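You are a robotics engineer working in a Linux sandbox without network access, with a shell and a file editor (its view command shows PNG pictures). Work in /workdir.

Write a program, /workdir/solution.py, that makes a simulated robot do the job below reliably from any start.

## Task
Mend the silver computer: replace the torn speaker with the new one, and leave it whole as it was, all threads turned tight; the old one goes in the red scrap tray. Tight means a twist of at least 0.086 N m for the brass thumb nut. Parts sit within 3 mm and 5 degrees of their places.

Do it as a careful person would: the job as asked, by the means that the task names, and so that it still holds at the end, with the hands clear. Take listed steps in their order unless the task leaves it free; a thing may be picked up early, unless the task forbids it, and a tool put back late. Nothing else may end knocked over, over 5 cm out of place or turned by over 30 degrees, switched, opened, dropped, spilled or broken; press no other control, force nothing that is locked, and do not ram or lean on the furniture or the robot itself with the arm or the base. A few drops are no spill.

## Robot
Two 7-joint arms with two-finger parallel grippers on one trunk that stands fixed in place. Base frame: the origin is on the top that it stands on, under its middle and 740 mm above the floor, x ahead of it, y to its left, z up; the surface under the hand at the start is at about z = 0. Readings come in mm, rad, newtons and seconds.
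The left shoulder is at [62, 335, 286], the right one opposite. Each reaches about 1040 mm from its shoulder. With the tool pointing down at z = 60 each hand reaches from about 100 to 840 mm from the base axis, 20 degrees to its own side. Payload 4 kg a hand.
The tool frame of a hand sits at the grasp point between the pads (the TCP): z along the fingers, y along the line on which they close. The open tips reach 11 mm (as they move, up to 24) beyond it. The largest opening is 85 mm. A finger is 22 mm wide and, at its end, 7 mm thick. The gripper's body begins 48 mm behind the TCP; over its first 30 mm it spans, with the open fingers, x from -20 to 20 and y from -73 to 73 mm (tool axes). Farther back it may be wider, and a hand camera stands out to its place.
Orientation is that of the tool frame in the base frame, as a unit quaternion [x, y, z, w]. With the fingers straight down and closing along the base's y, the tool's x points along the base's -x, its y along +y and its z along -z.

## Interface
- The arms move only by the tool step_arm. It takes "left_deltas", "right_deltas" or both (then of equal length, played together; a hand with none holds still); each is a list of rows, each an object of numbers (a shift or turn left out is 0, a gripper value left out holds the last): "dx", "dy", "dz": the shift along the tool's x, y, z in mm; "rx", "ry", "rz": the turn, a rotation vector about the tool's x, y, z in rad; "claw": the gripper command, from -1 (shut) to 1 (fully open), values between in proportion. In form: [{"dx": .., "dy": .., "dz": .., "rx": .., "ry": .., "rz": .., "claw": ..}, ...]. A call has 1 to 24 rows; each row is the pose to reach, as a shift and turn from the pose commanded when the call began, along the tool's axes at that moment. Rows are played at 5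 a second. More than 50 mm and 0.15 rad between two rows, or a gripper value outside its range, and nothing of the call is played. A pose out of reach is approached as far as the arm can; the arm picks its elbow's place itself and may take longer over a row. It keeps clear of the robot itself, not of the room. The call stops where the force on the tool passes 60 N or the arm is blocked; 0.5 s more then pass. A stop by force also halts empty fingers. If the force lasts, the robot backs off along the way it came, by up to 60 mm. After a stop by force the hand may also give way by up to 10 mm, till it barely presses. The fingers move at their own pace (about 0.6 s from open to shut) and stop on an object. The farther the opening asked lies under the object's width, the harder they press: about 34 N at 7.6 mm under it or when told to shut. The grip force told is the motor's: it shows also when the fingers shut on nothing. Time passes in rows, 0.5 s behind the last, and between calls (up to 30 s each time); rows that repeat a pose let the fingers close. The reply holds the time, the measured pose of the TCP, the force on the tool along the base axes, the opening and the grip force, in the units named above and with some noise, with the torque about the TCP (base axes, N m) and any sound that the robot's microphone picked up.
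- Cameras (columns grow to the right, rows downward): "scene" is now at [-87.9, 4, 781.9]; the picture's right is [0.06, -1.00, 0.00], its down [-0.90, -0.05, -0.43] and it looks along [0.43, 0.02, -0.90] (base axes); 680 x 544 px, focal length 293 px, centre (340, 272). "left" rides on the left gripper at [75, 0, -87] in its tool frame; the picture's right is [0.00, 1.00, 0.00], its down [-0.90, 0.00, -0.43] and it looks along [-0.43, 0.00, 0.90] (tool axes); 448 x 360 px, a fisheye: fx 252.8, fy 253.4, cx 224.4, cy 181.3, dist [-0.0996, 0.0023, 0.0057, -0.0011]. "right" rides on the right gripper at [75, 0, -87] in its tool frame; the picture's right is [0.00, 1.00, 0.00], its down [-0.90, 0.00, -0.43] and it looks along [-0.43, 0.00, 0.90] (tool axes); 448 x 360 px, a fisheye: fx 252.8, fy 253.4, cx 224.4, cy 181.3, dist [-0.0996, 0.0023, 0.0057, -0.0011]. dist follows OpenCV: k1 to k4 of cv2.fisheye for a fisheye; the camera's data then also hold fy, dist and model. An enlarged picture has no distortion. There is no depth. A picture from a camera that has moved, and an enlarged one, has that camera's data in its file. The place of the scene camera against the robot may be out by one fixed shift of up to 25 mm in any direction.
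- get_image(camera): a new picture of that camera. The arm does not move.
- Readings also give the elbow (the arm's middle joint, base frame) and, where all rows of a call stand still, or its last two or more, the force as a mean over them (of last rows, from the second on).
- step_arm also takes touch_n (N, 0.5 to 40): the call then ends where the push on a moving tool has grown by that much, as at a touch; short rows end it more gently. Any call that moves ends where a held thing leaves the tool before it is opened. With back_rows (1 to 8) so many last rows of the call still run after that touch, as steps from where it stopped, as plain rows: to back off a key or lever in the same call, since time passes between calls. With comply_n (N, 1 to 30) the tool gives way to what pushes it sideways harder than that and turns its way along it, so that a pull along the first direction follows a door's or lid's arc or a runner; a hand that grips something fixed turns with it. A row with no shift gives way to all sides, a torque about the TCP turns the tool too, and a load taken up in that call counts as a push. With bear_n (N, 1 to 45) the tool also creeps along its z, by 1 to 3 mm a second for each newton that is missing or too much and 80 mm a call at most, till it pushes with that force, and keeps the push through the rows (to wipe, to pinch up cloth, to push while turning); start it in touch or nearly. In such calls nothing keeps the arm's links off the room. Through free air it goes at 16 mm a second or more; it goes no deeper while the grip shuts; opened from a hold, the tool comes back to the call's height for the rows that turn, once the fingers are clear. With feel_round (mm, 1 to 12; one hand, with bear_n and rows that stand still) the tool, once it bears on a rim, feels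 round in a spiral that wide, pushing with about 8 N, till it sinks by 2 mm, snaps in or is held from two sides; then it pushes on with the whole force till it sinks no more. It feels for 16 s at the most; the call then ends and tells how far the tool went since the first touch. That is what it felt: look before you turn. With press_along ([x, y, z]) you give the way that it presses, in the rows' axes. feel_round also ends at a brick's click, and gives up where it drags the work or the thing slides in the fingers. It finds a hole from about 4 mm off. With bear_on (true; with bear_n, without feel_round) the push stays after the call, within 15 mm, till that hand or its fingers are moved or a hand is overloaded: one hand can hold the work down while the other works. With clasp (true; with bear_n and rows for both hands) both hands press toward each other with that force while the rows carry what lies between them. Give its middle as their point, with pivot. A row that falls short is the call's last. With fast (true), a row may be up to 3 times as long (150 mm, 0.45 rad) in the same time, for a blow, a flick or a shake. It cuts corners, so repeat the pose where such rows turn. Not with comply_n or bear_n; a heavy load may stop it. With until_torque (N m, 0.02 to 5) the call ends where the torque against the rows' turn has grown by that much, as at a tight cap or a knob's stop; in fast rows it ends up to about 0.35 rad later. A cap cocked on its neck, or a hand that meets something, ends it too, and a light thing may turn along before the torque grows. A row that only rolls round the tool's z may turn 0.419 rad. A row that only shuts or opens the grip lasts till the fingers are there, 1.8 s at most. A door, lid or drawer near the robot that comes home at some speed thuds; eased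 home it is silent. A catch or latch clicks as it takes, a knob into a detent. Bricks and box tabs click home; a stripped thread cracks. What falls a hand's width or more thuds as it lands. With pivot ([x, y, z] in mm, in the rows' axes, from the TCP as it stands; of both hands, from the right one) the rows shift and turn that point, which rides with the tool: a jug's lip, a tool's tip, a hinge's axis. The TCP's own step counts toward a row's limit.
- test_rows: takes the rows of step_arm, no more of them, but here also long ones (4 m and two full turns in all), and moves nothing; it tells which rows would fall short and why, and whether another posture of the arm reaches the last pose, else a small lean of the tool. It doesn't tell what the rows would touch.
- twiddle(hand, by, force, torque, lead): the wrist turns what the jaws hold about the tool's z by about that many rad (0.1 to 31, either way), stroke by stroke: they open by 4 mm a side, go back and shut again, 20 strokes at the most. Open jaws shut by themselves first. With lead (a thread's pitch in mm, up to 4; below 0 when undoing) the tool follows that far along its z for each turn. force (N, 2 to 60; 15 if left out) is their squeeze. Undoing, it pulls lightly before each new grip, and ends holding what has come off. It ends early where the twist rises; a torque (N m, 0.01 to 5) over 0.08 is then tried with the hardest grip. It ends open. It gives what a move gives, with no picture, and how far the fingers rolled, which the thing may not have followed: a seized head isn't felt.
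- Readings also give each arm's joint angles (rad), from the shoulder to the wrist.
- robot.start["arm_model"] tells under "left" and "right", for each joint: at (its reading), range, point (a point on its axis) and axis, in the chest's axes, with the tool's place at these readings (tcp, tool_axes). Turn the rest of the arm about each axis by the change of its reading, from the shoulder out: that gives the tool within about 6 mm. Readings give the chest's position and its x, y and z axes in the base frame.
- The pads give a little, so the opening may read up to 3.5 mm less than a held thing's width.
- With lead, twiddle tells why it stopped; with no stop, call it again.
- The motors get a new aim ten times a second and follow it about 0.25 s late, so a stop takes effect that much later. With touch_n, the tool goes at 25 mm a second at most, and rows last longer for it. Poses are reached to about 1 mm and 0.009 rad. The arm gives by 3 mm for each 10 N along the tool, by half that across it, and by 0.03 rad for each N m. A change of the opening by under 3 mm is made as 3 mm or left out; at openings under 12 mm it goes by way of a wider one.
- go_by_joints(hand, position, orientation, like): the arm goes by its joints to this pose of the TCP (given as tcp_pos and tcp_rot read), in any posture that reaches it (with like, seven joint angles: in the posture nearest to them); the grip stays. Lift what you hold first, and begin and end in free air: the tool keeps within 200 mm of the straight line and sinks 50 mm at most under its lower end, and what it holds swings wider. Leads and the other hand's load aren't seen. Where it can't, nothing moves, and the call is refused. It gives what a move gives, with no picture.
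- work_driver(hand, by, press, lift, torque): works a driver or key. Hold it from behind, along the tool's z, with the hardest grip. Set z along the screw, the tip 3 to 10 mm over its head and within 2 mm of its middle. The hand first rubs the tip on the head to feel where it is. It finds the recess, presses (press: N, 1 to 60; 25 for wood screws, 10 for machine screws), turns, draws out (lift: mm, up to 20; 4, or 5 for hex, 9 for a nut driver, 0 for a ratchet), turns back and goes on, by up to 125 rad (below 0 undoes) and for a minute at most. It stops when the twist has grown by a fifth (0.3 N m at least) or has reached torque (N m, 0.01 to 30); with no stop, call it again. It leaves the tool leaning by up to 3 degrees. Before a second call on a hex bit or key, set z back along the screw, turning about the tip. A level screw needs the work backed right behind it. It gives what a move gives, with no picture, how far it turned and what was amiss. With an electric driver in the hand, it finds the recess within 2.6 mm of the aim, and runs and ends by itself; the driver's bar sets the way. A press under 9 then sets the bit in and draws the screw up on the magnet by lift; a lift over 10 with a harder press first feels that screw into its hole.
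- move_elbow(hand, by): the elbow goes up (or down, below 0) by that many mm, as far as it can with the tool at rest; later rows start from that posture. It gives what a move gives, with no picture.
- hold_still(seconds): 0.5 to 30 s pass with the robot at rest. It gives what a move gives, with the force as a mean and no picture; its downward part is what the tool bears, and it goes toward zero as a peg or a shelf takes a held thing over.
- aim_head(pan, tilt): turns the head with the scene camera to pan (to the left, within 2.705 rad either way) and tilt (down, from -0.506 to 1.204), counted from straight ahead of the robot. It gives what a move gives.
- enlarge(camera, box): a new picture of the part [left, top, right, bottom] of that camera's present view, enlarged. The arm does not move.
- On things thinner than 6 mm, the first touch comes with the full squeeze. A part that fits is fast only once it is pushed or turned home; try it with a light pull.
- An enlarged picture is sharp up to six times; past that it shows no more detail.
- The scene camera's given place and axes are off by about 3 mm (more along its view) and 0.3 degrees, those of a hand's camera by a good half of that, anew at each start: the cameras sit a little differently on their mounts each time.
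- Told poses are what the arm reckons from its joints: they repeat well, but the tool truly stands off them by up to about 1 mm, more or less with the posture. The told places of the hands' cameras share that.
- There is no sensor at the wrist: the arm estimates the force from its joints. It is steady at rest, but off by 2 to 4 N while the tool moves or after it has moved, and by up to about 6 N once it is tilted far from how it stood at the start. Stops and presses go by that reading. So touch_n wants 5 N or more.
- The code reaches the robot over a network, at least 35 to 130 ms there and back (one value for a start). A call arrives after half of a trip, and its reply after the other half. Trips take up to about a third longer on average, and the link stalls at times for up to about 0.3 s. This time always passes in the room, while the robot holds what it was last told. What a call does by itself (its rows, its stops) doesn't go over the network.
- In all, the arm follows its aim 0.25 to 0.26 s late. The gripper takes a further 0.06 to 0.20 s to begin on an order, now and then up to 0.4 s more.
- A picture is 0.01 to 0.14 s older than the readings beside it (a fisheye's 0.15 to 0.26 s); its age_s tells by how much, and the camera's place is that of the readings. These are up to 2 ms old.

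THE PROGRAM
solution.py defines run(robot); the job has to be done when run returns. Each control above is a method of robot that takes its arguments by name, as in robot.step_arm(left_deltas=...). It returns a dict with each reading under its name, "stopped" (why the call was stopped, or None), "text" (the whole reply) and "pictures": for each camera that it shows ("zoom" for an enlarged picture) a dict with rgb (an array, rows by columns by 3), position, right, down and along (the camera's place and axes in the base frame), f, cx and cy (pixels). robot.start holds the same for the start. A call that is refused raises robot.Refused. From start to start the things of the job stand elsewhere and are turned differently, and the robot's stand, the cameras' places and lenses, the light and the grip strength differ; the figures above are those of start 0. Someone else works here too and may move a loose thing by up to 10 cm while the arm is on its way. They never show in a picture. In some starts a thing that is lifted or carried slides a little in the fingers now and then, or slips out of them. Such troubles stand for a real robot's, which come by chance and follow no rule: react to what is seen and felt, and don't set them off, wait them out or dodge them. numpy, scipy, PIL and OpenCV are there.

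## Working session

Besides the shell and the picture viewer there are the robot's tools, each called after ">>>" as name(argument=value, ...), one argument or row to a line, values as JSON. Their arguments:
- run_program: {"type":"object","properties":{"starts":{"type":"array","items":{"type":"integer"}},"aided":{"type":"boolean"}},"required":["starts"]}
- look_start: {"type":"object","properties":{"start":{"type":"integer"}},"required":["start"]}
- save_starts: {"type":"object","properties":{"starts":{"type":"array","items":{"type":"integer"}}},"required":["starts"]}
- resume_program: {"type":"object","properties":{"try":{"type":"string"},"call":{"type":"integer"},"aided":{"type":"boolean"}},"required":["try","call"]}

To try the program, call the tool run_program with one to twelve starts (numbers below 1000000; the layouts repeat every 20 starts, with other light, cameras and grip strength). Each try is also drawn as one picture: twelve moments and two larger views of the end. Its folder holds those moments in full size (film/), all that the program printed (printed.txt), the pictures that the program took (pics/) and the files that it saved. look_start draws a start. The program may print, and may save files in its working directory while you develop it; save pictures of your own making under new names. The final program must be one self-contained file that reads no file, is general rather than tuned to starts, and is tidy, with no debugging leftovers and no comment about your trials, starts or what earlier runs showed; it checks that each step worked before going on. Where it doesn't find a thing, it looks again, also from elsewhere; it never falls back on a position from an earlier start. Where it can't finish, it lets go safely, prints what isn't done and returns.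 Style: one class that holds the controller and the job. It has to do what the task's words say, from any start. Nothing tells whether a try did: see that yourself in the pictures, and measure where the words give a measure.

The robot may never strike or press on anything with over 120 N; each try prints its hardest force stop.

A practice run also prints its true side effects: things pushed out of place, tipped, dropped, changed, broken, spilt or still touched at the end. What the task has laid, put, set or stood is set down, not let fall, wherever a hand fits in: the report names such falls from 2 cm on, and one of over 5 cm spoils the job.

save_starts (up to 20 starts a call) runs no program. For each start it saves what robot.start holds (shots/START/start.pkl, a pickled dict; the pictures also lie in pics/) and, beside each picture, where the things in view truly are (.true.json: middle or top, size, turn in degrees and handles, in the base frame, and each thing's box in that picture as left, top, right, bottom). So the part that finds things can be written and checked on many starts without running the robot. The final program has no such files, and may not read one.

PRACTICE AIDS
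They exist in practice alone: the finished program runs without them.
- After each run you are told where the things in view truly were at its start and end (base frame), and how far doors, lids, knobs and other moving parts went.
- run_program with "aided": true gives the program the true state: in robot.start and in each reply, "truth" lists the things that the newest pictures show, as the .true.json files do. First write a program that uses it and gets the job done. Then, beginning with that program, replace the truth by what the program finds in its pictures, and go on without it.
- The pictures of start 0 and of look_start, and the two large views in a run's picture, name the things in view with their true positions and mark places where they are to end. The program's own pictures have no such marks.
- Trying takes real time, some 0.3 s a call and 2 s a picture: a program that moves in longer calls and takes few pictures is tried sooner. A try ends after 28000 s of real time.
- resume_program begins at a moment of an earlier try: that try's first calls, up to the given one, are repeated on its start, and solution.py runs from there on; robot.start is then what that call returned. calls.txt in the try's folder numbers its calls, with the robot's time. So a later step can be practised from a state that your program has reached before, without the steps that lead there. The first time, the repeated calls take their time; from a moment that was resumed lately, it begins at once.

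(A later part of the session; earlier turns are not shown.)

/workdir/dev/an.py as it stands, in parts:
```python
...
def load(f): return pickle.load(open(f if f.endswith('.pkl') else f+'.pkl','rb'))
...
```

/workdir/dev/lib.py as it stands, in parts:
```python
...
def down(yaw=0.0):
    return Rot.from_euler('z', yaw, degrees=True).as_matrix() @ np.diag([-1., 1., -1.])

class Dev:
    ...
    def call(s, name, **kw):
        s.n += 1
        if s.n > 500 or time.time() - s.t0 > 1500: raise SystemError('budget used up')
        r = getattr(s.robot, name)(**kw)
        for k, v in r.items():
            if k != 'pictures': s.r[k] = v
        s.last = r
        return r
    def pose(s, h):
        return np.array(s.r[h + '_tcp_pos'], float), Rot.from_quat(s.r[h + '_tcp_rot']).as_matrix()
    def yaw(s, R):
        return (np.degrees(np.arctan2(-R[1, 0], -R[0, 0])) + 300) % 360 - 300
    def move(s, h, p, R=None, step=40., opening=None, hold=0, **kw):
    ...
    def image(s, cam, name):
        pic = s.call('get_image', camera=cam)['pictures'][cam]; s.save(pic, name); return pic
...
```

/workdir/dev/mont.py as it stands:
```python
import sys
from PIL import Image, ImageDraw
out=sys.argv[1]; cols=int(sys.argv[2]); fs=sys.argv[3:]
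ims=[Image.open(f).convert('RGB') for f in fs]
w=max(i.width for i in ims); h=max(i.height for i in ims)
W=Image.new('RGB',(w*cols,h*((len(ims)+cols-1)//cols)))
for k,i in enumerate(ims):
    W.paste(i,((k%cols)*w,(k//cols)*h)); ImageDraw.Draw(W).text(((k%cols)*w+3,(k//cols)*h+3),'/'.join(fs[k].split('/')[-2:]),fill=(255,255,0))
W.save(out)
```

View /workdir/start0/pics/000_scene.png

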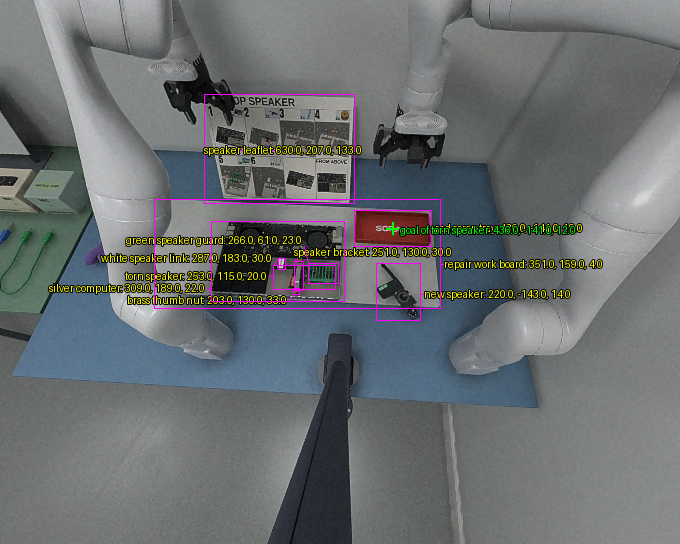

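```bash
cd /workdir; cat shots/0/pics/*scene*.true.json 2>/dev/null | python3 -c "
import json,sys
d=json.load(sys.stdin)
for t in (d if isinstance(d,list) else d.get('things',d)): print({k:v for k,v in t.items() if k!='box'})
" | cut -c1-330; ls runs/013_start0 runs/012_start0 runs/011_start0 runs/010_start1 runs/007_start0 runs/005_start0 | grep -v png | tr '\n' ' '; cat dev/lay.py | head -30
```

```text
{'name': 'new speaker', 'centre': [220.0, -143.0, 14.0], 'size': [188.0, 72.0, 11.0], 'yaw': -144.0, 'tilt': 0, 'foot_top_z': [8.0, 19.0]}
{'name': 'speaker bracket', 'centre': [251.0, 130.0, 30.0], 'size': [14.0, 110.0, 9.0], 'yaw': -90.0, 'tilt': 0, 'foot_top_z': [25.0, 35.0]}
{'name': 'brass thumb nut', 'centre': [203.0, 130.0, 33.0], 'size': [15.0, 15.0, 9.0], 'yaw': -90.0, 'tilt': 0, 'foot_top_z': [28.0, 37.0]}
{'name': 'brass thumb nut', 'centre': [299.0, 130.0, 33.0], 'size': [15.0, 15.0, 9.0], 'yaw': -90.0, 'tilt': 0, 'foot_top_z': [28.0, 37.0]}
{'name': 'green speaker guard', 'centre': [266.0, 61.0, 23.0], 'size': [82.0, 57.0, 12.0], 'yaw': -90.0, 'tilt': 0, 'foot_top_z': [17.0, 29.0]}
{'name': 'white speaker link', 'centre': [287.0, 183.0, 30.0], 'size': [16.0, 32.0, 8.0], 'yaw': -90.0, 'tilt': 0, 'foot_top_z': [26.0, 34.0]}
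{'name': 'torn speaker', 'centre': [253.0, 115.0, 20.0], 'size': [188.0, 72.0, 11.0], 'yaw': -90.0, 'tilt': 0, 'foot_top_z': [15.0, 26.0]}
{'name': 'red scrap tray', 'top': [436.0, -141.0, 12.0], 'size': [220.0, 100.0], 'yaw': -90.0}
{'name': 'speaker leaflet', 'centre': [630.0, 207.0, 133.0], 'size': [420.0, 193.0, 265.0], 'yaw': -89.0, 'tilt': 0, 'foot_top_z': [0.0, 265.0]}
{'name': 'red scrap tray', 'centre': [436.0, -141.0, 18.0], 'size': [230.0, 110.0, 20.0], 'yaw': -90.0, 'tilt': 0, 'foot_top_z': [8.0, 28.0]}
{'name': 'silver computer', 'centre': [309.0, 189.0, 22.0], 'size': [362.0, 240.0, 27.0], 'yaw': -90.0, 'tilt': 0, 'foot_top_z': [8.0, 35.0]}
{'name': 'repair work board', 'centre': [351.0, 159.0, 4.0], 'size': [860.0, 330.0, 8.0], 'yaw': -90.0, 'tilt': 0, 'foot_top_z': [0.0, 8.0]}
runs/005_start0: b0.pkl b0_brk.pkl b0_guard.pkl b0_link.pkl b0_nutA.pkl b0_nutB.pkl b1.pkl b1_brk.pkl b1_guard.pkl b1_link.pkl b1_nutA.pkl b1_nutB.pkl b2.pkl b2_brk.pkl b2_guard.pkl b2_link.pkl b2_nutA.pkl b2_nutB.pkl b3.pkl b3_brk.pkl b3_guard.pkl b3_link.pkl b3_nutA.pkl b3_nutB.pkl calls.txt film printed.txt s.pkl solution.py  runs/007_start0: b0_guard.pkl b0_link.pkl b1_guard.pkl b1_link.pkl b2_guard.pkl b2_link.pkl calls.txt film guard_0.pkl guard_1.pkl guard_2.pkl guard_3.pkl guard_4.pkl link_0.pkl link_1.pkl link_2.pkl link_3.pkl link_4.pkl pics printed.txt solution.py  runs/010_start1: calls.txt film n0.pkl n1.pkl pics printed.txt solution.py truth.pkl v0.pkl v1.pkl  runs/011_start0: b0_brk.pkl b0_stud.pkl b1_brk.pkl b1_stud.pkl brk_0.pkl brk_1.pkl brk_2.pkl c0_all.pkl c0_box.pkl c1_all.pkl c1_box.pkl c2_all.pkl c2_box.pkl calls.txt film nut_held202.pkl nut_held298.pkl nut_park202.pkl nut_park298.pkl pics printed.txt solution.py  runs/012_start0: c0_all.pkl c0_l.pkl c0_m.pkl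 c0_r.pkl c1_all.pkl c1_l.pkl c1_m.pkl c1_r.pkl c2_all.pkl c2_l.pkl c2_m.pkl c2_r.pkl c3_all.pkl c3_l.pkl c3_m.pkl c3_r.pkl calls.txt e0_all.pkl e0_l.pkl e0_m.pkl e0_r.pkl e1_all.pkl e1_l.pkl e1_m.pkl e1_r.pkl e2_all.pkl e2_l.pkl e2_m.pkl e2_r.pkl e3_all.pkl e3_l.pkl e3_m.pkl e3_r.pkl film guard0.pkl k0.pkl link0.pkl n0.pkl n1.pkl pics printed.txt s0.pkl s1.pkl s2.pkl s3.pkl s4.pkl s5.pkl s6.pkl solution.py  runs/013_start0: calls.txt e0_all.pkl e0_m.pkl e1_all.pkl e1_m.pkl e2_all.pkl e2_m.pkl film guard0.pkl link0.pkl pics printed.txt s0.pkl s1.pkl s2.pkl s3.pkl s4.pkl s5.pkl s6.pkl s7.pkl solution.py import json,glob,numpy as np
for s in range(20):
    T=json.load(open(glob.glob(f'shots/{s}/pics/*scene*.true.json')[0]))['things']
    g=lambda n:[t for t in T if t['name']==n and 'centre' in t][0]
    n=g('new speaker'); l=g('silver computer'); t=g('red scrap tray')
    a=np.radians(n['yaw']+90); R=np.array([[np.cos(a),-np.sin(a)],[np.sin(a),np.cos(a)]])
    p=np.array(n['centre'][:2])+R@[12.7,-43]
    print(s,'lap',l['centre'][:2],'tray',t['centre'][:2],t['yaw'],'new',n['centre'][:2],'d',round((n['yaw']+90+180)%360-180),'grip',p.round(),'dist',round(np.hypot(p[0]-60,p[1]+335)),[x['name'] for x in T if x['name'] not in('new speaker','speaker bracket','brass thumb nut','green speaker guard','white speaker link','torn speaker','red scrap tray','speaker leaflet','silver computer','repair work board')])
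```

```bash
cd /workdir; rm -f pics/m1.png; python3 dev/mont.py pics/m1.png 3 runs/010_start1/v0.png runs/010_start1/v1.png runs/010_start1/n0.png runs/011_start0/c1_all.png runs/013_start0/s1.png runs/013_start0/s3.png runs/013_start0/e0_all.png runs/013_start0/guard0.png runs/013_start0/link0.png; python3 dev/lay.py | cut -c1-150; ls dev/e*.py; cat dev/e10.py
```

```text
0 lap [309.0, 189.0] tray [436.0, -141.0] -90.0 new [220.0, -143.0] d -54 grip [ 193. -179.] dist 205 []
1 lap [259.0, 189.0] tray [386.0, -141.0] -90.0 new [173.0, -146.0] d -110 grip [ 128. -143.] dist 204 []
2 lap [309.0, 189.0] tray [436.0, -141.0] -90.0 new [240.0, -178.0] d 138 grip [ 259. -138.] dist 281 []
3 lap [309.0, 239.0] tray [436.0, -91.0] -90.0 new [213.0, -72.0] d -35 grip [ 199. -115.] dist 261 []
4 lap [259.0, 239.0] tray [386.0, -91.0] -90.0 new [153.0, -98.0] d 16 grip [ 177. -136.] dist 231 ['purple cloth']
5 lap [309.0, 139.0] tray [436.0, -191.0] -90.0 new [249.0, -177.0] d 19 grip [ 275. -214.] dist 247 []
6 lap [309.0, 189.0] tray [436.0, -141.0] -90.0 new [198.0, -134.0] d 19 grip [ 224. -171.] dist 232 []
7 lap [259.0, 189.0] tray [386.0, -141.0] -90.0 new [191.0, -172.0] d -160 grip [ 164. -136.] dist 225 []
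8 lap [309.0, 189.0] tray [436.0, -141.0] -90.0 new [241.0, -181.0] d 79 grip [ 286. -177.] dist 276 []
9 lap [309.0, 189.0] tray [436.0, -141.0] -90.0 new [267.0, -129.0] d -9 grip [ 273. -173.] dist 267 []
10 lap [309.0, 189.0] tray [436.0, -141.0] -90.0 new [221.0, -160.0] d 73 grip [ 266. -160.] dist 270 []
11 lap [259.0, 239.0] tray [386.0, -91.0] -90.0 new [213.0, -89.0] d 5 grip [ 229. -131.] dist 265 []
12 lap [259.0, 189.0] tray [386.0, -141.0] -90.0 new [151.0, -143.0] d 152 grip [160. -99.] dist 256 []
13 lap [309.0, 189.0] tray [436.0, -141.0] -90.0 new [227.0, -131.0] d 139 grip [246. -90.] dist 307 []
14 lap [309.0, 189.0] tray [436.0, -141.0] -90.0 new [227.0, -157.0] d 47 grip [ 267. -177.] dist 260 []
15 lap [259.0, 139.0] tray [386.0, -191.0] -90.0 new [249.0, -183.0] d 0 grip [ 262. -226.] dist 229 []
16 lap [309.0, 189.0] tray [436.0, -141.0] -90.0 new [244.0, -155.0] d 149 grip [ 255. -112.] dist 297 []
17 lap [309.0, 239.0] tray [436.0, -91.0] -90.0 new [222.0, -111.0] d 108 grip [259. -86.] dist 319 []
18 lap [259.0, 139.0] tray [386.0, -191.0] -90.0 new [172.0, -198.0] d 168 grip [ 169. -153.] dist 212 []
19 lap [259.0, 139.0] tray [386.0, -191.0] -90.0 new [249.0, -183.0] d 0 grip [ 262. -226.] dist 229 []
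dev/e1.py
dev/e10.py
dev/e11.py
dev/e2.py
dev/e3.py
dev/e4.py
dev/e5.py
dev/e6.py
dev/e7.py
dev/e8.py
dev/e9.py
def run(robot):
    d = Dev(robot); h='right'
    R=down(-90); g=np.array([265.0,72.5,21.2+tip(42.5)])
    d.move(h,g+[0,0,35],R,opening=52,hold=2); d.look(h,[255,125,24],140,'s0')
    d.move(h,g,R,step=2,touch_n=5); d.show(h,'down'); 
    d.grip(h,0); d.show(h,'grip'); d.look(h,[255,135,24],160,'s1'); g=d.pose(h)[0]; R=d.pose(h)[1]
    d.rel(h,[0,0,14],step=2,touch_n=6); d.show(h,'lift'); d.rel(h,[0,0,14],step=5); d.things('torn')
    d.look(h,[255,135,50],160,'s2')
    if d.r['right_opening']<30: return
    d.move(h,[445,-184,72],R,step=30); d.things('torn'); d.look(h,[436,-130,50],170,'s3')
    d.move(h,[445,-184,50],R,step=8); d.move(h,[445,-184,30],R,step=1.5,touch_n=5); d.show(h,'tray'); gt=d.pose(h)[0]
    d.grip(h,52); d.rel(h,[0,0,60],step=10); d.things('torn','tray'); d.look(h,[436,-141,22],150,'s4')
    for i,(yaw,p) in enumerate([(-180,[200,130,90]),(-90,[250,70,90]),(0,[305,130,90])]):
        d.move(h, np.array(p), down(yaw), opening=85)
        d.look(h,[253,125,20],150,f'e{i}_all'); d.look(h,[250,130,24],85,f'e{i}_m')
    d.move(h,gt+[0,0,40],R,opening=52); d.move(h,gt+[0,0,0.3],R,step=3,touch_n=5); d.grip(h,0); d.show(h,'regrip'); d.rel(h,[0,0,32],step=5)
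    d.move(h,g+[0,0,28],R,step=30); d.look(h,[255,135,50],160,'s5'); d.things('torn')
    d.move(h,g+[0,0,14],R,step=5); d.look(h,[255,135,40],160,'s6'); d.move(h,g-[0,0,5],R,step=1.5,touch_n=5); d.show(h,'seat'); d.things('torn'); d.grip(h,52); d.rel(h,[0,0,40],step=8)
    d.look(h,[255,125,24],140,'s7'); d.things('torn','computer')
    def fetch(p,yaw,o):
        d.move(h,[p[0],p[1],80],down(yaw),opening=o,hold=2); d.move(h,p,down(yaw),step=5,touch_n=6); d.grip(h,0); d.show(h,'fetch'); d.rel(h,[0,0,45],step=8)
    for nm,p,yaw,o,t in [('guard',[471.5,40,34.5],-90.4,64,[265.6,82.2,42.6]),('link',[470.3,150.6,35.9],-180,28,[286.5,184.3,53.4])]:
        fetch(p,yaw,o); t=np.array(t); R=down(round(yaw))
        d.move(h,t+[0,0,25],R,step=25); d.things(nm); d.look(h,t+[0,20*(nm=='guard'),-10],150,nm+'0')
        d.move(h,t+[0,0,10],R,step=5); d.move(h,t-[0,0,3],R,step=1.5,touch_n=5); d.show(h,'touch'); d.things(nm)
        for f in (12,18,24,30,36):
            d.call('step_arm',right_deltas=[dict(dz=0)]*8,bear_n=f); d.show(h,f'bear{f}'); d.things(nm)
            if 'click' in d.last['text']: break
        d.call('step_arm',right_deltas=[dict(dz=-0.3*k) for k in range(1,9)],touch_n=5); d.show(h,'back'); d.things(nm)
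        d.grip(h,o); d.rel(h,[0,0,30],step=8); d.things(nm,'computer')
    # inner reach
    d.move(h,[300,-100,120],down(-90)); p,R=d.pose(h)
    for q in ([240,-180,36],[230,-180,36],[220,-180,36],[200,-150,36],[285,-335,36],[300,-335,36],[330,-380,30],[560,-380,30]):
        v=R.T@(np.array(q)-p); r=d.call('test_rows',right_deltas=[dict(dx=v[0],dy=v[1],dz=v[2])]); print(q,round(np.hypot(q[0]-60,q[1]+335)),r['text'][:250], [k for k in r if k not in('text','pictures')] if q[0]==240 else '')
    print(d.n, time.time()-d.t0)
```

View /workdir/pics/m1.png

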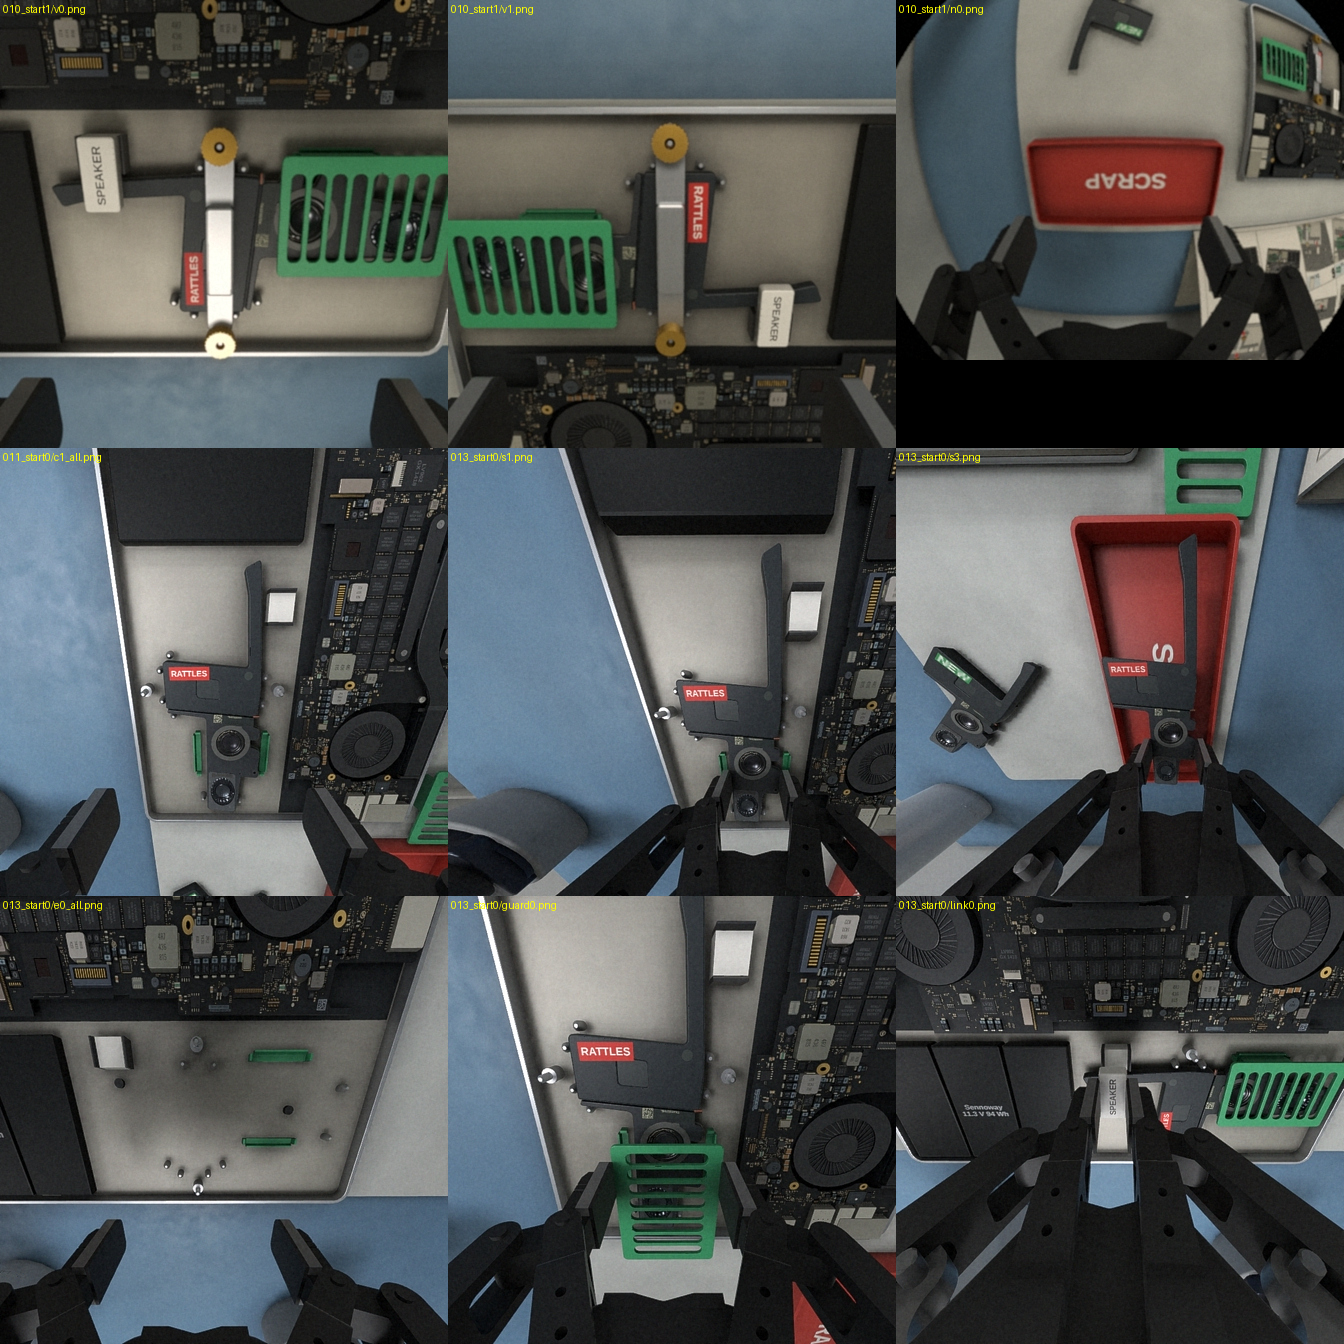

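```bash
cd /workdir; ls runs/002_start0 runs/003_start0 runs/004_start0 pics | tr '\n' ' '; echo; cat dev/e6.py | head -70; echo ------; cat dev/e8.py | head -60
```

```text
pics: a.png all0.png all1.png m1.png m2.png m3.png  runs/002_start0: calls.txt film film.png pics printed.txt solution.py  runs/003_start0: a0.pkl a0.png b0.pkl b0.png b0_brk.pkl b0_brk.png b0_guard.pkl b0_guard.png b0_link.pkl b0_link.png b0_nut.pkl b0_nut.png b1.pkl b1.png b1_brk.pkl b1_brk.png b1_guard.pkl b1_guard.png b1_link.pkl b1_link.png b1_nut.pkl b1_nut.png b2.pkl b2.png b2_brk.pkl b2_brk.png b2_guard.pkl b2_guard.png b2_link.pkl b2_link.png b2_nut.pkl b2_nut.png b3.pkl b3.png b3_brk.pkl b3_brk.png b3_guard.pkl b3_guard.png b3_link.pkl b3_link.png b3_nut.pkl b3_nut.png calls.txt film film.png l1.pkl l1.png l2.pkl l2.png l3.pkl l3.png l4.pkl l4.png printed.txt solution.py  runs/004_start0: b0.pkl b0.png b0_z.pkl b0_z.png b1.pkl b1.png b1_z.pkl b1_z.png b2.pkl b2.png b2_z.pkl b2_z.png b3.pkl b3.png b3_z.pkl b3_z.png calls.txt film film.png pics printed.txt s.pkl s.png solution.py 
def run(robot):
    d = Dev(robot); h='right'
    def roll(a, per=0.418, pre=None, post=None, **kw):
        n=int(np.ceil(abs(a)/per)); rows=[dict(rz=a*(i+1)/n) for i in range(n)]
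        if pre is not None: rows=[dict(claw=pre/42.5-1)]+rows
        if post is not None: rows+= [dict(rz=a,claw=post/42.5-1)]
        t=time.time(); d.call('step_arm',right_deltas=rows,**kw); d.show(h,'roll %.1f'%a); print('     real %.1f'%(time.time()-t), d.r['right_joint angles'], d.r["right joints allow a turn about the tool's z of"])
    x,y=202.5,131.4
    R=down(-280)
    d.move(h,[x,y,75],R,opening=23,hold=2); d.show(h)
    d.move(h,[x,y,29.5+24.3],R,step=5,touch_n=6); d.show(h,'down')
    T=2*np.pi; off=False
    for k in range(8):
        roll(-T,pre=0); d.things('nut')
        if k>=4:
            z=d.pose(h)[0][2]
            d.rel(h,[0,0,7],step=1.5,touch_n=5); d.show(h,'pull')
            if not d.last['stopped']: off=True; break
            d.rel(h,[0,0,z-d.pose(h)[0][2]])
        roll(T,pre=23, **(dict(fast=True) if k%2 else {}))
        d.rel(h,[0,0,0.7])
    print('off',off,k+1)
    d.look(h,[x,y,45],45,'held'); d.things('nut')
    d.rel(h,[0,0,-14],step=1,touch_n=5); d.show(h,'on'); d.things('nut')
    for k in range(8):
        roll(T,pre=0,until_torque=0.08); st=d.last['stopped']
        if k in (0,1):
            z=d.pose(h)[0][2]
            d.rel(h,[0,0,7],step=1.5,touch_n=5); d.show(h,'pull')
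            d.rel(h,[0,0,z-d.pose(h)[0][2]])
        d.look(h,[x,y,35],45,'on%d'%k); d.things('nut')
        if st or k==4: break
        roll(-T,pre=23)
        d.rel(h,[0,0,-0.7])
    t=time.time()
    d.call('twiddle',hand=h,by=10,lead=0.7,force=15,torque=0.12); d.show(h,'tw'); print(time.time()-t, d.r['right_joint angles'])
    d.look(h,[x,y,35],45,'end'); d.things('nut')
    print(time.time()-d.t0)
------
def run(robot):
    d = Dev(robot); h='right'
    def roll(a, per=0.418, pre=None, **kw):
        n=int(np.ceil(abs(a)/per)); rows=[dict(rz=a*(i+1)/n) for i in range(n)]
        if pre is not None: rows=[dict(claw=pre/42.5-1)]+rows
        d.call('step_arm',right_deltas=rows,**kw)
    T=2*np.pi
    for (x,y),park in [((202.3,130.9),(470,100)),((298.3,130.9),(470,190))]:
        R=down(-280)
        d.move(h,[x,y,75],R,opening=23,hold=2)
        d.move(h,[x,y,29.5+24.3],R,step=5,touch_n=6); d.show(h,'down')
        for k in range(8):
            roll(-T,pre=0)
            if k>=6:
                z=d.pose(h)[0][2]
                d.rel(h,[0,0,7],step=1.5,touch_n=5); d.show(h,'pull')
                if not d.last['stopped']: break
                d.rel(h,[0,0,z-d.pose(h)[0][2]])
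            roll(T,pre=23)
            d.move(h,[x,y,53.8+0.7*(k+1)],R)
        d.rel(h,[0,0,15],step=5)
        roll(3.0); R=down(-90)
        d.move(h,[park[0],park[1],85],R,step=25); d.show(h,'over')
        d.look(h,[park[0],park[1],65],40,'nut_held%d'%x)
        d.move(h,[park[0],park[1],40],R,step=8)
        d.move(h,[park[0],park[1],25],R,step=1.5,touch_n=5); d.show(h,'set'); 
        d.grip(h,28); d.rel(h,[0,0,50],step=10)
        d.look(h,[park[0],park[1],15],70,'nut_park%d'%x); d.things('nut','computer')
    for i,(yaw,p) in enumerate([(0,[270,130,100]),(-180,[230,130,100])]):
        d.move(h, np.array(p), down(yaw), opening=85)
        d.look(h,[251,130,30],95,f'b{i}_brk'); d.look(h,[203 if i==0 else 299,130,30],30,f'b{i}_stud')
    R=down(-180); x,y=250.3,130.9
    d.move(h,[x,y,75],R,opening=24,hold=2)
    d.move(h,[x,y,27.5+24.3],R,step=5,touch_n=6); d.show(h,'down')
    d.grip(h,0); d.show(h,'grip')
    d.look(h,[x,y,30],120,'brk_0')
    d.rel(h,[0,0,12],step=1.5,touch_n=8); d.show(h,'lift')
    d.rel(h,[0,0,20],step=5); d.look(h,[x,y,60],120,'brk_1'); d.things('bracket')
    R=down(-90); park=(495,130)
    d.move(h,[park[0],park[1],85],R,step=25); d.move(h,[park[0],park[1],42],R,step=8)
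    d.move(h,[park[0],park[1],25],R,step=1.5,touch_n=5); d.show(h,'set'); 
    d.grip(h,24); d.rel(h,[0,0,60],step=10)
    d.look(h,[park[0],park[1],15],110,'brk_2'); d.things('bracket')
    for i,(yaw,p) in enumerate([(-180,[230,115,130]),(-90,[250,100,130]),(0,[270,115,130])]):
        d.move(h, np.array(p), down(yaw), opening=85)
        d.look(h,[253,115,24],135,f'c{i}_all'); d.look(h,[253,135,24],60,f'c{i}_box')
    d.things(); print(d.n, time.time()-d.t0)
```

```bash
cd /workdir; rm -f pics/m1.png; python3 dev/mont.py pics/m1.png 2 runs/003_start0/l1.png runs/003_start0/l2.png runs/003_start0/l3.png runs/003_start0/l4.png; grep -v "^ *T " runs/009_start0/printed.txt 2>/dev/null | cut -c1-220 | head -12; echo; tail -22 runs/008_start0/printed.txt | cut -c1-260
```

```text
[] t=76.6 right p=[202.9 132.2  75.1] yaw=79.8 z=[-0.    -0.003 -1.   ] F=[-0.1, -1.6, 1.2] M=[0.25, -0.06, 0.11] open=23.1 grip=0.0
[down] t=78.2 right p=[202.2 131.2  53.5] yaw=79.9 z=[-0.    -0.003 -1.   ] F=[-0.8, -0.1, 1.5] M=[-0.13, -0.35, 0.18] open=23.1 grip=0.1
[roll -6.3] t=84.4 right p=[202.9 131.   54.4] yaw=80.3 z=[ 0.006  0.002 -1.   ] F=[1.6, -1.4, 2.2] M=[0.1, -0.33, 0.04] open=14.5 grip=34.3
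     real 16.1 [0.609, 1.236, -1.365, 1.688, 1.258, 1.339, 2.316] [6.283, -0.698]
[roll 6.3] t=90.3 right p=[201.8 130.6  53.7] yaw=79.9 z=[ 0.  0. -1.] F=[0.0, 0.6, 0.8] M=[-0.2, -0.1, 0.03] open=23.6 grip=0.2
     real 11.6 [1.819, 0.892, 0.92, 1.737, -0.852, 0.965, -2.302] [0.0, -6.283]
[roll -6.3] t=97.2 right p=[202.7 130.3  54.5] yaw=80.0 z=[ 0.003 -0.    -1.   ] F=[-0.5, -3.3, 2.1] M=[-0.08, -0.42, -0.03] open=14.8 grip=33.9
     real 16.9 [0.656, 1.084, -1.154, 1.688, 1.091, 1.15, 2.407] [6.283, -0.698]
[roll 6.3] t=103.2 right p=[201.4 131.2  54.3] yaw=80.1 z=[ 0.  0. -1.] F=[0.5, 0.3, 1.1] M=[-0.05, 0.05, 0.06] open=22.8 grip=0.1
     real 10.6 [1.808, 0.88, 0.895, 1.735, -0.831, 0.951, -2.314] [0.175, -6.283]
[roll -6.3] t=109.9 right p=[202.6 130.9  55. ] yaw=80.0 z=[ 0.003  0.003 -1.   ] F=[2.0, -0.7, 0.9] M=[0.02, -0.2, 0.13] open=14.8 grip=33.7
     real 17.0 [0.648, 1.098, -1.176, 1.688, 1.11, 1.166, 2.395] [6.283, -0.698]

right_moment: [-0.21, -0.27, 0.19]
right_opening: 14.8
right_grip_force: 34.0
right_joint angles: [0.597, 1.604, -1.937, 1.627, 1.58, 1.943, 3.06]
right_elbow: [415.8, -104.9, 278.0]
right hand out of reach, approached as far as the arm can: row 4 (row 4: joint 7 at its end (1 is at the shoulder); short by 11.0 mm and 0.14 rad)
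right joints allow a turn about the tool's z of: [6.109, 0.0]
chest position: [-0.0, -0.1, 285.7]
chest axes: [[1.0, 0.0, 0.0], [0.0, 1.0, 0.0], [0.0, 0.0, 1.0]]
head pan, tilt: [0.056, 1.124]
Traceback (most recent call last):
  File "solution.py", line 110, in run
    d.move(h,[park[0],park[1],85],R,step=25); d.show(h,'over')
    ~~~~~~^^^^^^^^^^^^^^^^^^^^^^^^^^^^^^^^^^
  File "solution.py", line 44, in move
    s.show(h, 'SHORT'); print(r['text']); raise SystemError('fell short')
                                          ^^^^^^^^^^^^^^^^^^^^^^^^^^^^^^^
SystemError: fell short
```

View /workdir/pics/m1.png

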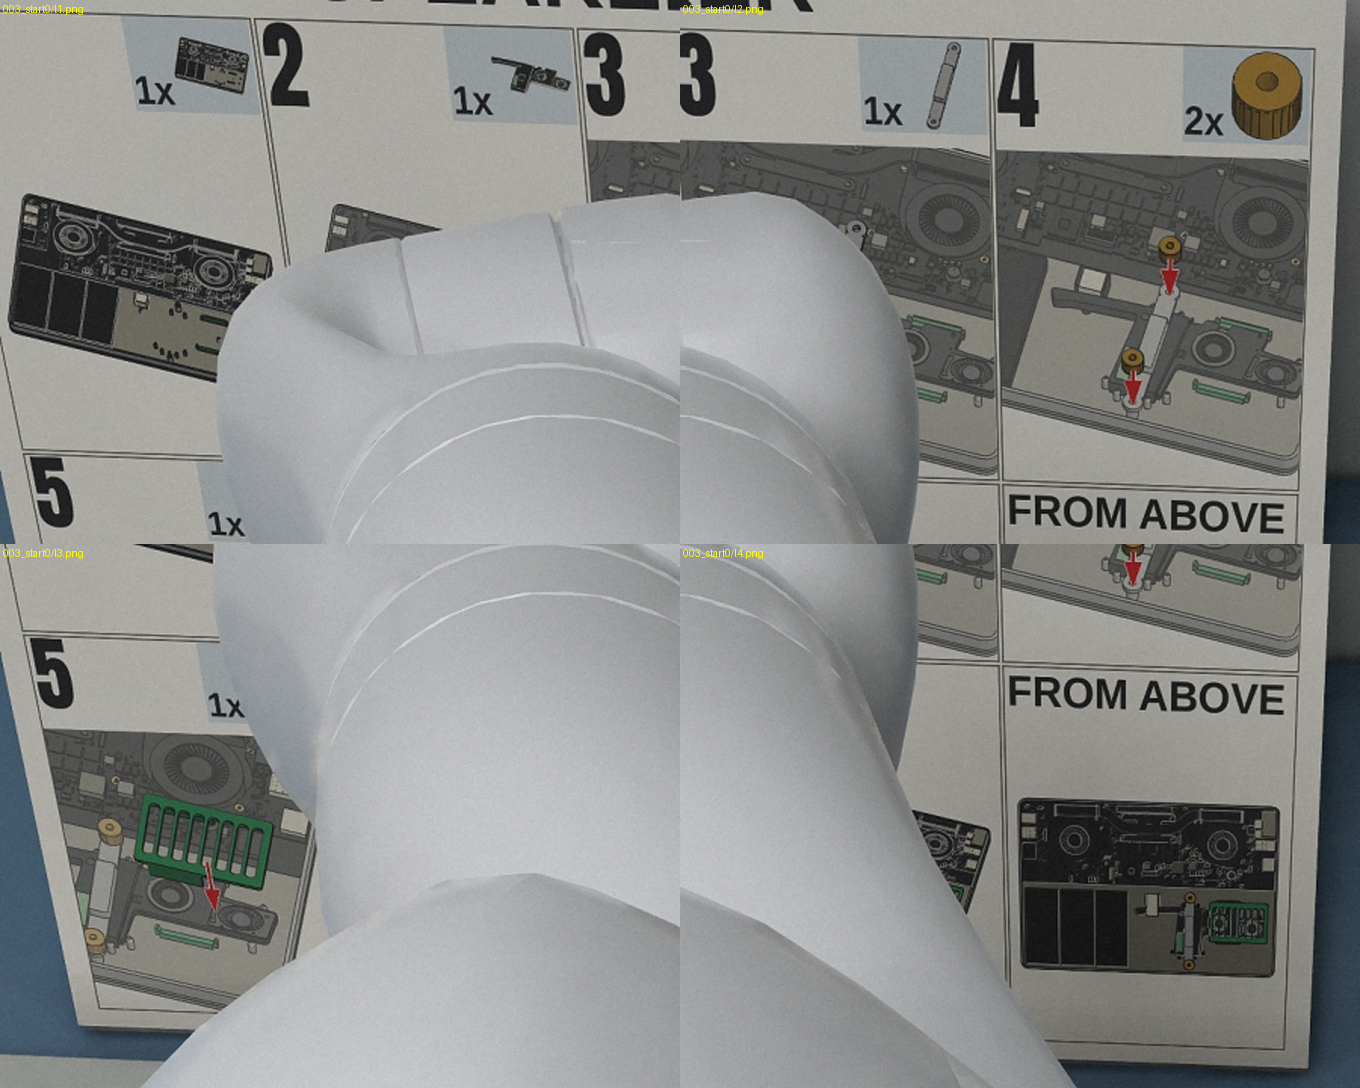

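```bash
cd /workdir; grep -h "T green\|T white" runs/011_start0/printed.txt runs/012_start0/printed.txt runs/007_start0/printed.txt | sort | uniq -c | head -20; cat > dev/e12.py <<'E'
def run(robot):
    d = Dev(robot); h='right'
    x,y=202.3,130.9; R=down(-140)
    d.move(h,[x,y,75],R,opening=23,hold=2); d.move(h,[x,y,53.8],R,step=5,touch_n=6)
    def tw(**kw):
        t=time.time(); r=d.call('twiddle',hand=h,**kw)
        print(kw,round(time.time()-t),'|',' '.join(l for l in r['text'].split('\n') if not l.startswith(('left','right_','right j','chest','head','time')))[:200], r['right_moment'], round(d.yaw(d.pose(h)[1])))
        d.image(h,'p'); print('     ',[(t['centre'],t['yaw']) for t in d.r['truth'] if 'nut' in t['name'] and t['centre'][0]<250])
    tw(by=-2.0,lead=-0.7,force=30)
    for tq in (0.05,0.09,0.13,0.17,0.22,0.3,0.4,0.55,0.8): tw(by=4,lead=0.7,force=15,torque=tq)
E
cat dev/lib.py dev/e12.py > solution.py
```

```text
      1     T green speaker guard [266.0, 61.0, 23.0] -90.0 0 [17.0, 29.0]
      1     T green speaker guard [266.0, 61.0, 60.0] -90.0 0 [53.0, 66.0]
      1     T green speaker guard [471.0, 19.0, 14.0] -90.0 0 [8.0, 21.0]
      6     T green speaker guard [471.0, 19.0, 14.0] -91.0 0 [8.0, 20.0]
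      3     T white speaker link [286.0, 184.0, 31.0] -90.0 0 [27.0, 35.0]
      1     T white speaker link [286.0, 184.0, 54.0] -90.0 1 [50.0, 58.0]
      1     T white speaker link [286.0, 185.0, 66.0] -90.0 0 [62.0, 70.0]
      2     T white speaker link [469.0, 150.0, 12.0] -90.0 0 [8.0, 16.0]
      1     T white speaker link [469.0, 150.0, 12.0] -90.0 1 [8.0, 16.0]
      1     T white speaker link [469.0, 151.0, 12.0] -90.0 0 [8.0, 16.0]
```

>>> run_program(
  starts=[0],
  aided=true,
)

```text
start 0: the program ran to its end; ended at 213 s after 22 calls; force stops 0; side effects: none; picture: runs/015_start0/film.png
truly, at the start (base frame, mm): new speaker middle [220.0, -143.0, 14.0], turned -144.0 degrees; speaker bracket middle [251.0, 130.0, 30.0], turned -90.0 degrees; brass thumb nut middle [203.0, 130.0, 33.0], turned -90.0 degrees; brass thumb nut middle [299.0, 130.0, 33.0], turned -90.0 degrees; green speaker guard middle [266.0, 61.0, 23.0], turned -90.0 degrees; white speaker link middle [287.0, 183.0, 30.0], turned -90.0 degrees; torn speaker middle [253.0, 115.0, 20.0], turned -90.0 degrees; red scrap tray top [436.0, -141.0, 12.0], turned -90.0 degrees; speaker leaflet middle [630.0, 207.0, 133.0], turned -89.0 degrees; red scrap tray middle [436.0, -141.0, 18.0], turned -90.0 degrees; silver computer middle [309.0, 189.0, 22.0], turned -90.0 degrees; repair work board middle [351.0, 159.0, 4.0], turned -90.0 degrees
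truly, at the end (base frame, mm): new speaker middle [220.0, -143.0, 14.0], turned -144.0 degrees; speaker bracket middle [251.0, 130.0, 30.0], turned -90.0 degrees; brass thumb nut middle [203.0, 130.0, 33.0], turned 96.0 degrees; brass thumb nut middle [299.0, 130.0, 33.0], turned -90.0 degrees; green speaker guard middle [265.0, 61.0, 23.0], turned -90.0 degrees; white speaker link middle [287.0, 183.0, 30.0], turned -90.0 degrees; torn speaker middle [252.0, 115.0, 20.0], turned -90.0 degrees; red scrap tray top [436.0, -141.0, 12.0], turned -90.0 degrees; silver computer middle [309.0, 189.0, 22.0], turned -90.0 degrees; repair work board middle [351.0, 159.0, 4.0], turned -90.0 degrees; speaker leaflet middle [630.0, 207.0, 133.0], turned -89.0 degrees; red scrap tray middle [436.0, -141.0, 18.0], turned -90.0 degrees
{'by': -2.0, 'lead': -0.7, 'force': 30} 20 | fingers rolled: -2.007 strokes: 2 [-0.19, -0.28, 0.06] -26
      [([203.0, 130.0, 33.0], 24.0)]
{'by': 4, 'lead': 0.7, 'force': 15, 'torque': 0.05} 26 | fingers rolled: 1.239 strokes: 3 stopped: the twist at the wrist rose to the torque asked for [-0.04, -0.11, -0.07] -96
      [([203.0, 130.0, 33.0], -46.0)]
{'by': 4, 'lead': 0.7, 'force': 15, 'torque': 0.09} 31 | fingers rolled: 1.012 strokes: 2 stopped: the twist at the wrist rose to the torque asked for [-0.2, -0.07, 0.15] -109
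      [([203.0, 130.0, 33.0], -117.0)]
{'by': 4, 'lead': 0.7, 'force': 15, 'torque': 0.13} 18 | fingers rolled: 0.035 strokes: 2 stopped: the twist at the wrist rose to the torque asked for [-0.03, -0.16, 0.07] -131
      [([203.0, 130.0, 33.0], -144.0)]
{'by': 4, 'lead': 0.7, 'force': 15, 'torque': 0.17} 19 | fingers rolled: 0.314 strokes: 2 stopped: the twist at the wrist rose to the torque asked for [-0.06, -0.08, 0.02] -153
      [([203.0, 130.0, 33.0], -170.0)]
{'by': 4, 'lead': 0.7, 'force': 15, 'torque': 0.22} 30 | fingers rolled: 3.997 strokes: 3 [-0.03, -0.22, 0.1] -200
      [([203.0, 130.0, 33.0], 172.0)]
{'by': 4, 'lead': 0.7, 'force': 15, 'torque': 0.3} 46 | fingers rolled: 2.548 strokes: 5 stopped: the twist at the wrist rose to the torque asked for [-0.01, -0.07, 0.07] -172
      [([203.0, 130.0, 33.0], 170.0)]
{'by': 4, 'lead': 0.7, 'force': 15, 'torque': 0.4} 46 | fingers rolled: 3.997 strokes: 4 [0.0, -0.19, 0.02] -220
      [([203.0, 130.0, 33.0], 168.0)]
{'by': 4, 'lead': 0.7, 'force': 15, 'torque': 0.55} 31 | fingers rolled: 3.997 strokes: 2 [-0.15, -0.06, -0.02] -267
      [([203.0, 130.0, 33.0], 96.0)]
{'by': 4, 'lead': 0.7, 'force': 15, 'torque': 0.8} 37 | fingers rolled: 3.997 strokes: 3 [-0.13, -0.06, -0.02] -135
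      [([203.0, 130.0, 33.0], 96.0)]
```

```bash
cd /workdir; grep -n -i "brk\|bracket\|nut\|tray" dev/ba.py dev/spec0.py dev/t?.py | cut -c1-260 | head -20; python3 -c "
import pickle
s=pickle.load(open('shots/3/start.pkl','rb')); print([k for k in s]); print(s['right_joint angles'], s['right_tcp_pos'], s['left_tcp_pos']); print({k:v for k,v in s['pictures']['right'].items() if k!='rgb'})
for i in range(20):
    s=pickle.load(open(f'shots/{i}/start.pkl','rb')); print(i,s['right_tcp_pos'],s['right_tcp_rot'],s['left_tcp_pos'],s['right_joint angles'][6],s['left_joint angles'][6])
" | cut -c1-420; grep -h "heard\|stopped" runs/013_start0/printed.txt | sort | uniq -c | cut -c1-250 | head; grep -h "touch\]\|bear\|back\]\|seat\]\|tray\]" runs/013_start0/printed.txt | cut -c1-170 | head -8
```

```text
dev/ba.py:11:spec['nut']=[['ring',0,0,7.3,37,28,E,1.0],['ring',0,0,7.3,37,37,E,1.0],['ring',0,0,-2.3,37,37,E,0.7]]
dev/ba.py:12:spec['brk']=[['wall',-40,-6.35,-24,-6.35,28,25.5,E],['wall',24,-6.35,40,-6.35,28,25.5,E],['wall',40,6.35,24,6.35,28,25.5,E],['wall',-24,6.35,-40,6.35,28,25.5,E],
dev/ba.py:14:spec['brkends']=[['ring',48,0,7,28,25.5,E,1.5,(-125,125)],['ring',-48,0,7,28,25.5,E,1.5,(55,305)],['ring',48,0,-2.7,28,28,E,1.0],['ring',-48,0,-2.7,28,28,E,1.0]]
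dev/ba.py:15:place={'guard':[(15.4,-68.9)],'link':[(36.2,53.1)],'nut':[(-48,0),(48,0)]}
dev/ba.py:18:    for n in ('link','guard','nutA','nutB','brk'): sets.append((f'005_start0/b{i}_{n}','a',['laptop','guard','link','nut','brk']))
dev/ba.py:24:    for n in ('link','guard'): sets.append((f'007_start0/b{i}_{n}','a',['laptop','pad','troughs','nut','brk']))
dev/ba.py:26:    for n in ('brk','stud'): sets.append((f'011_start0/b{i}_{n}','b',['laptop','pad','troughs','brk','brkends']))
dev/ba.py:46:    if k in('studs','nut','brkends') and xy: return 0.02
dev/ba.py:47:    if k in('guard','link','brk') and xy: return 0.1
dev/ba.py:48:    if k=='nut' and j==4: return 0.05
dev/ba.py:69:            if k in('laptop','pad','troughs','brk'):
dev/ba.py:109:        if k in('nut','link') or k=='guard' and i>0: continue
['stopped', 'text', 'time_s', 'left_tcp_pos', 'left_tcp_rot', 'left_contact_force', 'left_moment', 'left_opening', 'left_grip_force', 'left_joint angles', 'left_elbow', 'right_tcp_pos', 'right_tcp_rot', 'right_contact_force', 'right_moment', 'right_opening', 'right_grip_force', 'right_joint angles', 'right_elbow', 'chest position', 'chest axes', 'head pan, tilt', 'pictures', 'arm_model']
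[0.531, 0.23, -0.216, 1.473, 0.049, 1.442, 2.398] [369.5, -69.7, 346.6] [438.5, 321.1, 286.7]
{'position': array([293.4, -69. , 433.5]), 'right': array([-2.2e-03,  1.0e+00,  2.0e-04]), 'down': array([0.9022, 0.0019, 0.4313]), 'along': array([ 0.4313,  0.0011, -0.9022]), 'f': 252.8, 'cx': 224.4, 'cy': 181.3, 'fy': 253.4, 'dist': array([-0.0996,  0.0023,  0.0057, -0.0011]), 'model': 'fisheye', 'age_s': 0.169}
0 [442.3, -126.4, 274.0] [-0.001, 1.0, 0.0, 0.001] [552.8, 353.0, 284.7] 2.423 -2.747
1 [446.0, -112.1, 329.0] [0.0, 1.0, 0.0, 0.0] [379.5, 259.8, 349.9] 2.471 2.229
2 [503.8, -203.8, 272.8] [0.0, 1.0, 0.0, 0.0] [391.2, 242.8, 292.6] 2.491 2.292
3 [369.5, -69.7, 346.6] [-0.001, 1.0, 0.001, 0.0] [438.5, 321.1, 286.7] 2.398 2.653
4 [376.3, -9.2, 348.7] [0.0, 1.0, 0.0, 0.0] [494.8, 499.3, 249.3] 2.354 -2.452
5 [496.3, -220.7, 259.4] [-0.001, 1.0, 0.0, 0.0] [504.2, 202.9, 260.7] 2.538 2.445
6 [435.8, -145.6, 250.9] [0.0, 1.0, 0.0, 0.0] [416.6, 197.5, 283.1] 2.445 2.426
7 [444.6, -116.8, 330.5] [0.0, 1.0, 0.0, 0.0] [394.3, 237.3, 342.0] 2.484 2.182
8 [365.9, -88.0, 330.3] [0.0, 1.0, 0.0, 0.0] [463.1, 284.3, 261.0] 2.398 2.15
9 [445.1, -116.7, 313.4] [0.001, 1.0, 0.0, 0.0] [461.9, 286.9, 281.6] 2.442 2.208
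10 [507.8, -194.9, 254.1] [0.0, 1.0, -0.001, 0.001] [400.6, 226.4, 297.9] 2.473 2.662
11 [455.8, -58.3, 273.1] [-0.001, 1.0, -0.001, 0.0] [478.2, 418.2, 279.0] 2.44 -2.717
12 [536.1, -92.9, 255.1] [0.001, 1.0, 0.0, 0.002] [479.9, 255.1, 272.3] 2.456 2.793
13 [366.2, -86.1, 348.1] [0.0, 1.0, 0.0, 0.001] [406.9, 215.1, 283.1] 2.407 2.279
14 [446.0, -111.2, 299.8] [0.0, 1.0, -0.001, -0.001] [414.9, 198.6, 267.1] 2.431 2.402
15 [481.8, -252.3, 320.1] [0.0, 1.0, 0.0, 0.001] [498.1, 216.8, 251.2] 2.416 2.594
16 [445.2, -113.4, 309.3] [-0.001, 1.0, 0.0, -0.001] [412.5, 203.2, 349.6] 2.423 2.372
17 [456.5, -54.6, 247.8] [0.0, 1.0, 0.0, 0.0] [412.5, 354.2, 345.2] 2.386 2.442
18 [481.6, -251.8, 251.1] [0.0, 1.0, 0.0, 0.0] [440.7, 130.9, 330.1] 2.513 2.499
19 [432.2, -156.6, 309.6] [0.0, 1.0, 0.0, 0.0] [431.1, 158.5, 338.5] 2.471 2.524
      2       >> heard: snap
      1       >> stopped in row 1 (right hand): the force on the tool changed by as much as was asked; the commanded pose now lies on the row's line, as far along as the tool got
      1       >> stopped in row 12 (right hand): the force on the tool changed by as much as was asked; the commanded pose now lies on the row's line, as far along as the tool got
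      1       >> stopped in row 6 (right hand): the force on the tool changed by as much as was asked; the commanded pose now lies on the row's line, as far along as the tool got
      2       >> stopped in row 9 (right hand): the force on the tool changed by as much as was asked; the commanded pose now lies on the row's line, as far along as the tool got
[tray] t=339.9 right p=[ 445.1 -183.8   41.6] yaw=-90.5 z=[ 0.007  0.001 -1.   ] F=[-0.9, -0.3, 1.3] M=[0.09, -0.02, 0.19] open=43.2 grip=33.6
[seat] t=371.1 right p=[266.1  73.3  45.6] yaw=-90.6 z=[ 0.007  0.001 -1.   ] F=[0.1, -0.3, 2.3] M=[0.07, -0.21, 0.18] open=42.8 grip=33.2
[touch] t=387.7 right p=[265.4  82.6  48.5] yaw=-89.8 z=[ 0.003  0.    -1.   ] F=[-0.2, -0.1, 1.7] M=[-0.06, -0.04, 0.09] open=56.8 grip=32.8
[bear12] t=389.8 right p=[265.4  83.   48.2] yaw=-90.0 z=[ 0.003  0.    -1.   ] F=[-1.8, -2.1, 11.7] M=[-0.34, -0.05, 0.07] open=56.8 grip=32.5
[bear18] t=392.0 right p=[265.5  83.1  48.1] yaw=-90.0 z=[ 0.003  0.    -1.   ] F=[-3.0, -2.8, 19.4] M=[-0.44, -0.02, 0.04] open=56.8 grip=32.9
[bear24] t=394.1 right p=[265.2  82.8  47.4] yaw=-90.1 z=[ 0.001  0.004 -1.   ] F=[-4.4, -5.7, 21.9] M=[-0.44, 0.14, -0.09] open=56.8 grip=33.0
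[bear30] t=396.3 right p=[265.3  82.9  47.4] yaw=-90.1 z=[ 0.001  0.004 -1.   ] F=[-5.8, -8.7, 29.9] M=[-0.05, 0.02, -0.12] open=56.8 grip=33.1
[bear36] t=398.4 right p=[265.4  82.9  47.3] yaw=-90.2 z=[ 0.001  0.007 -1.   ] F=[-6.9, -11.3, 38.8] M=[-0.18, -0.04, -0.11] open=57.1 grip=33.1
```

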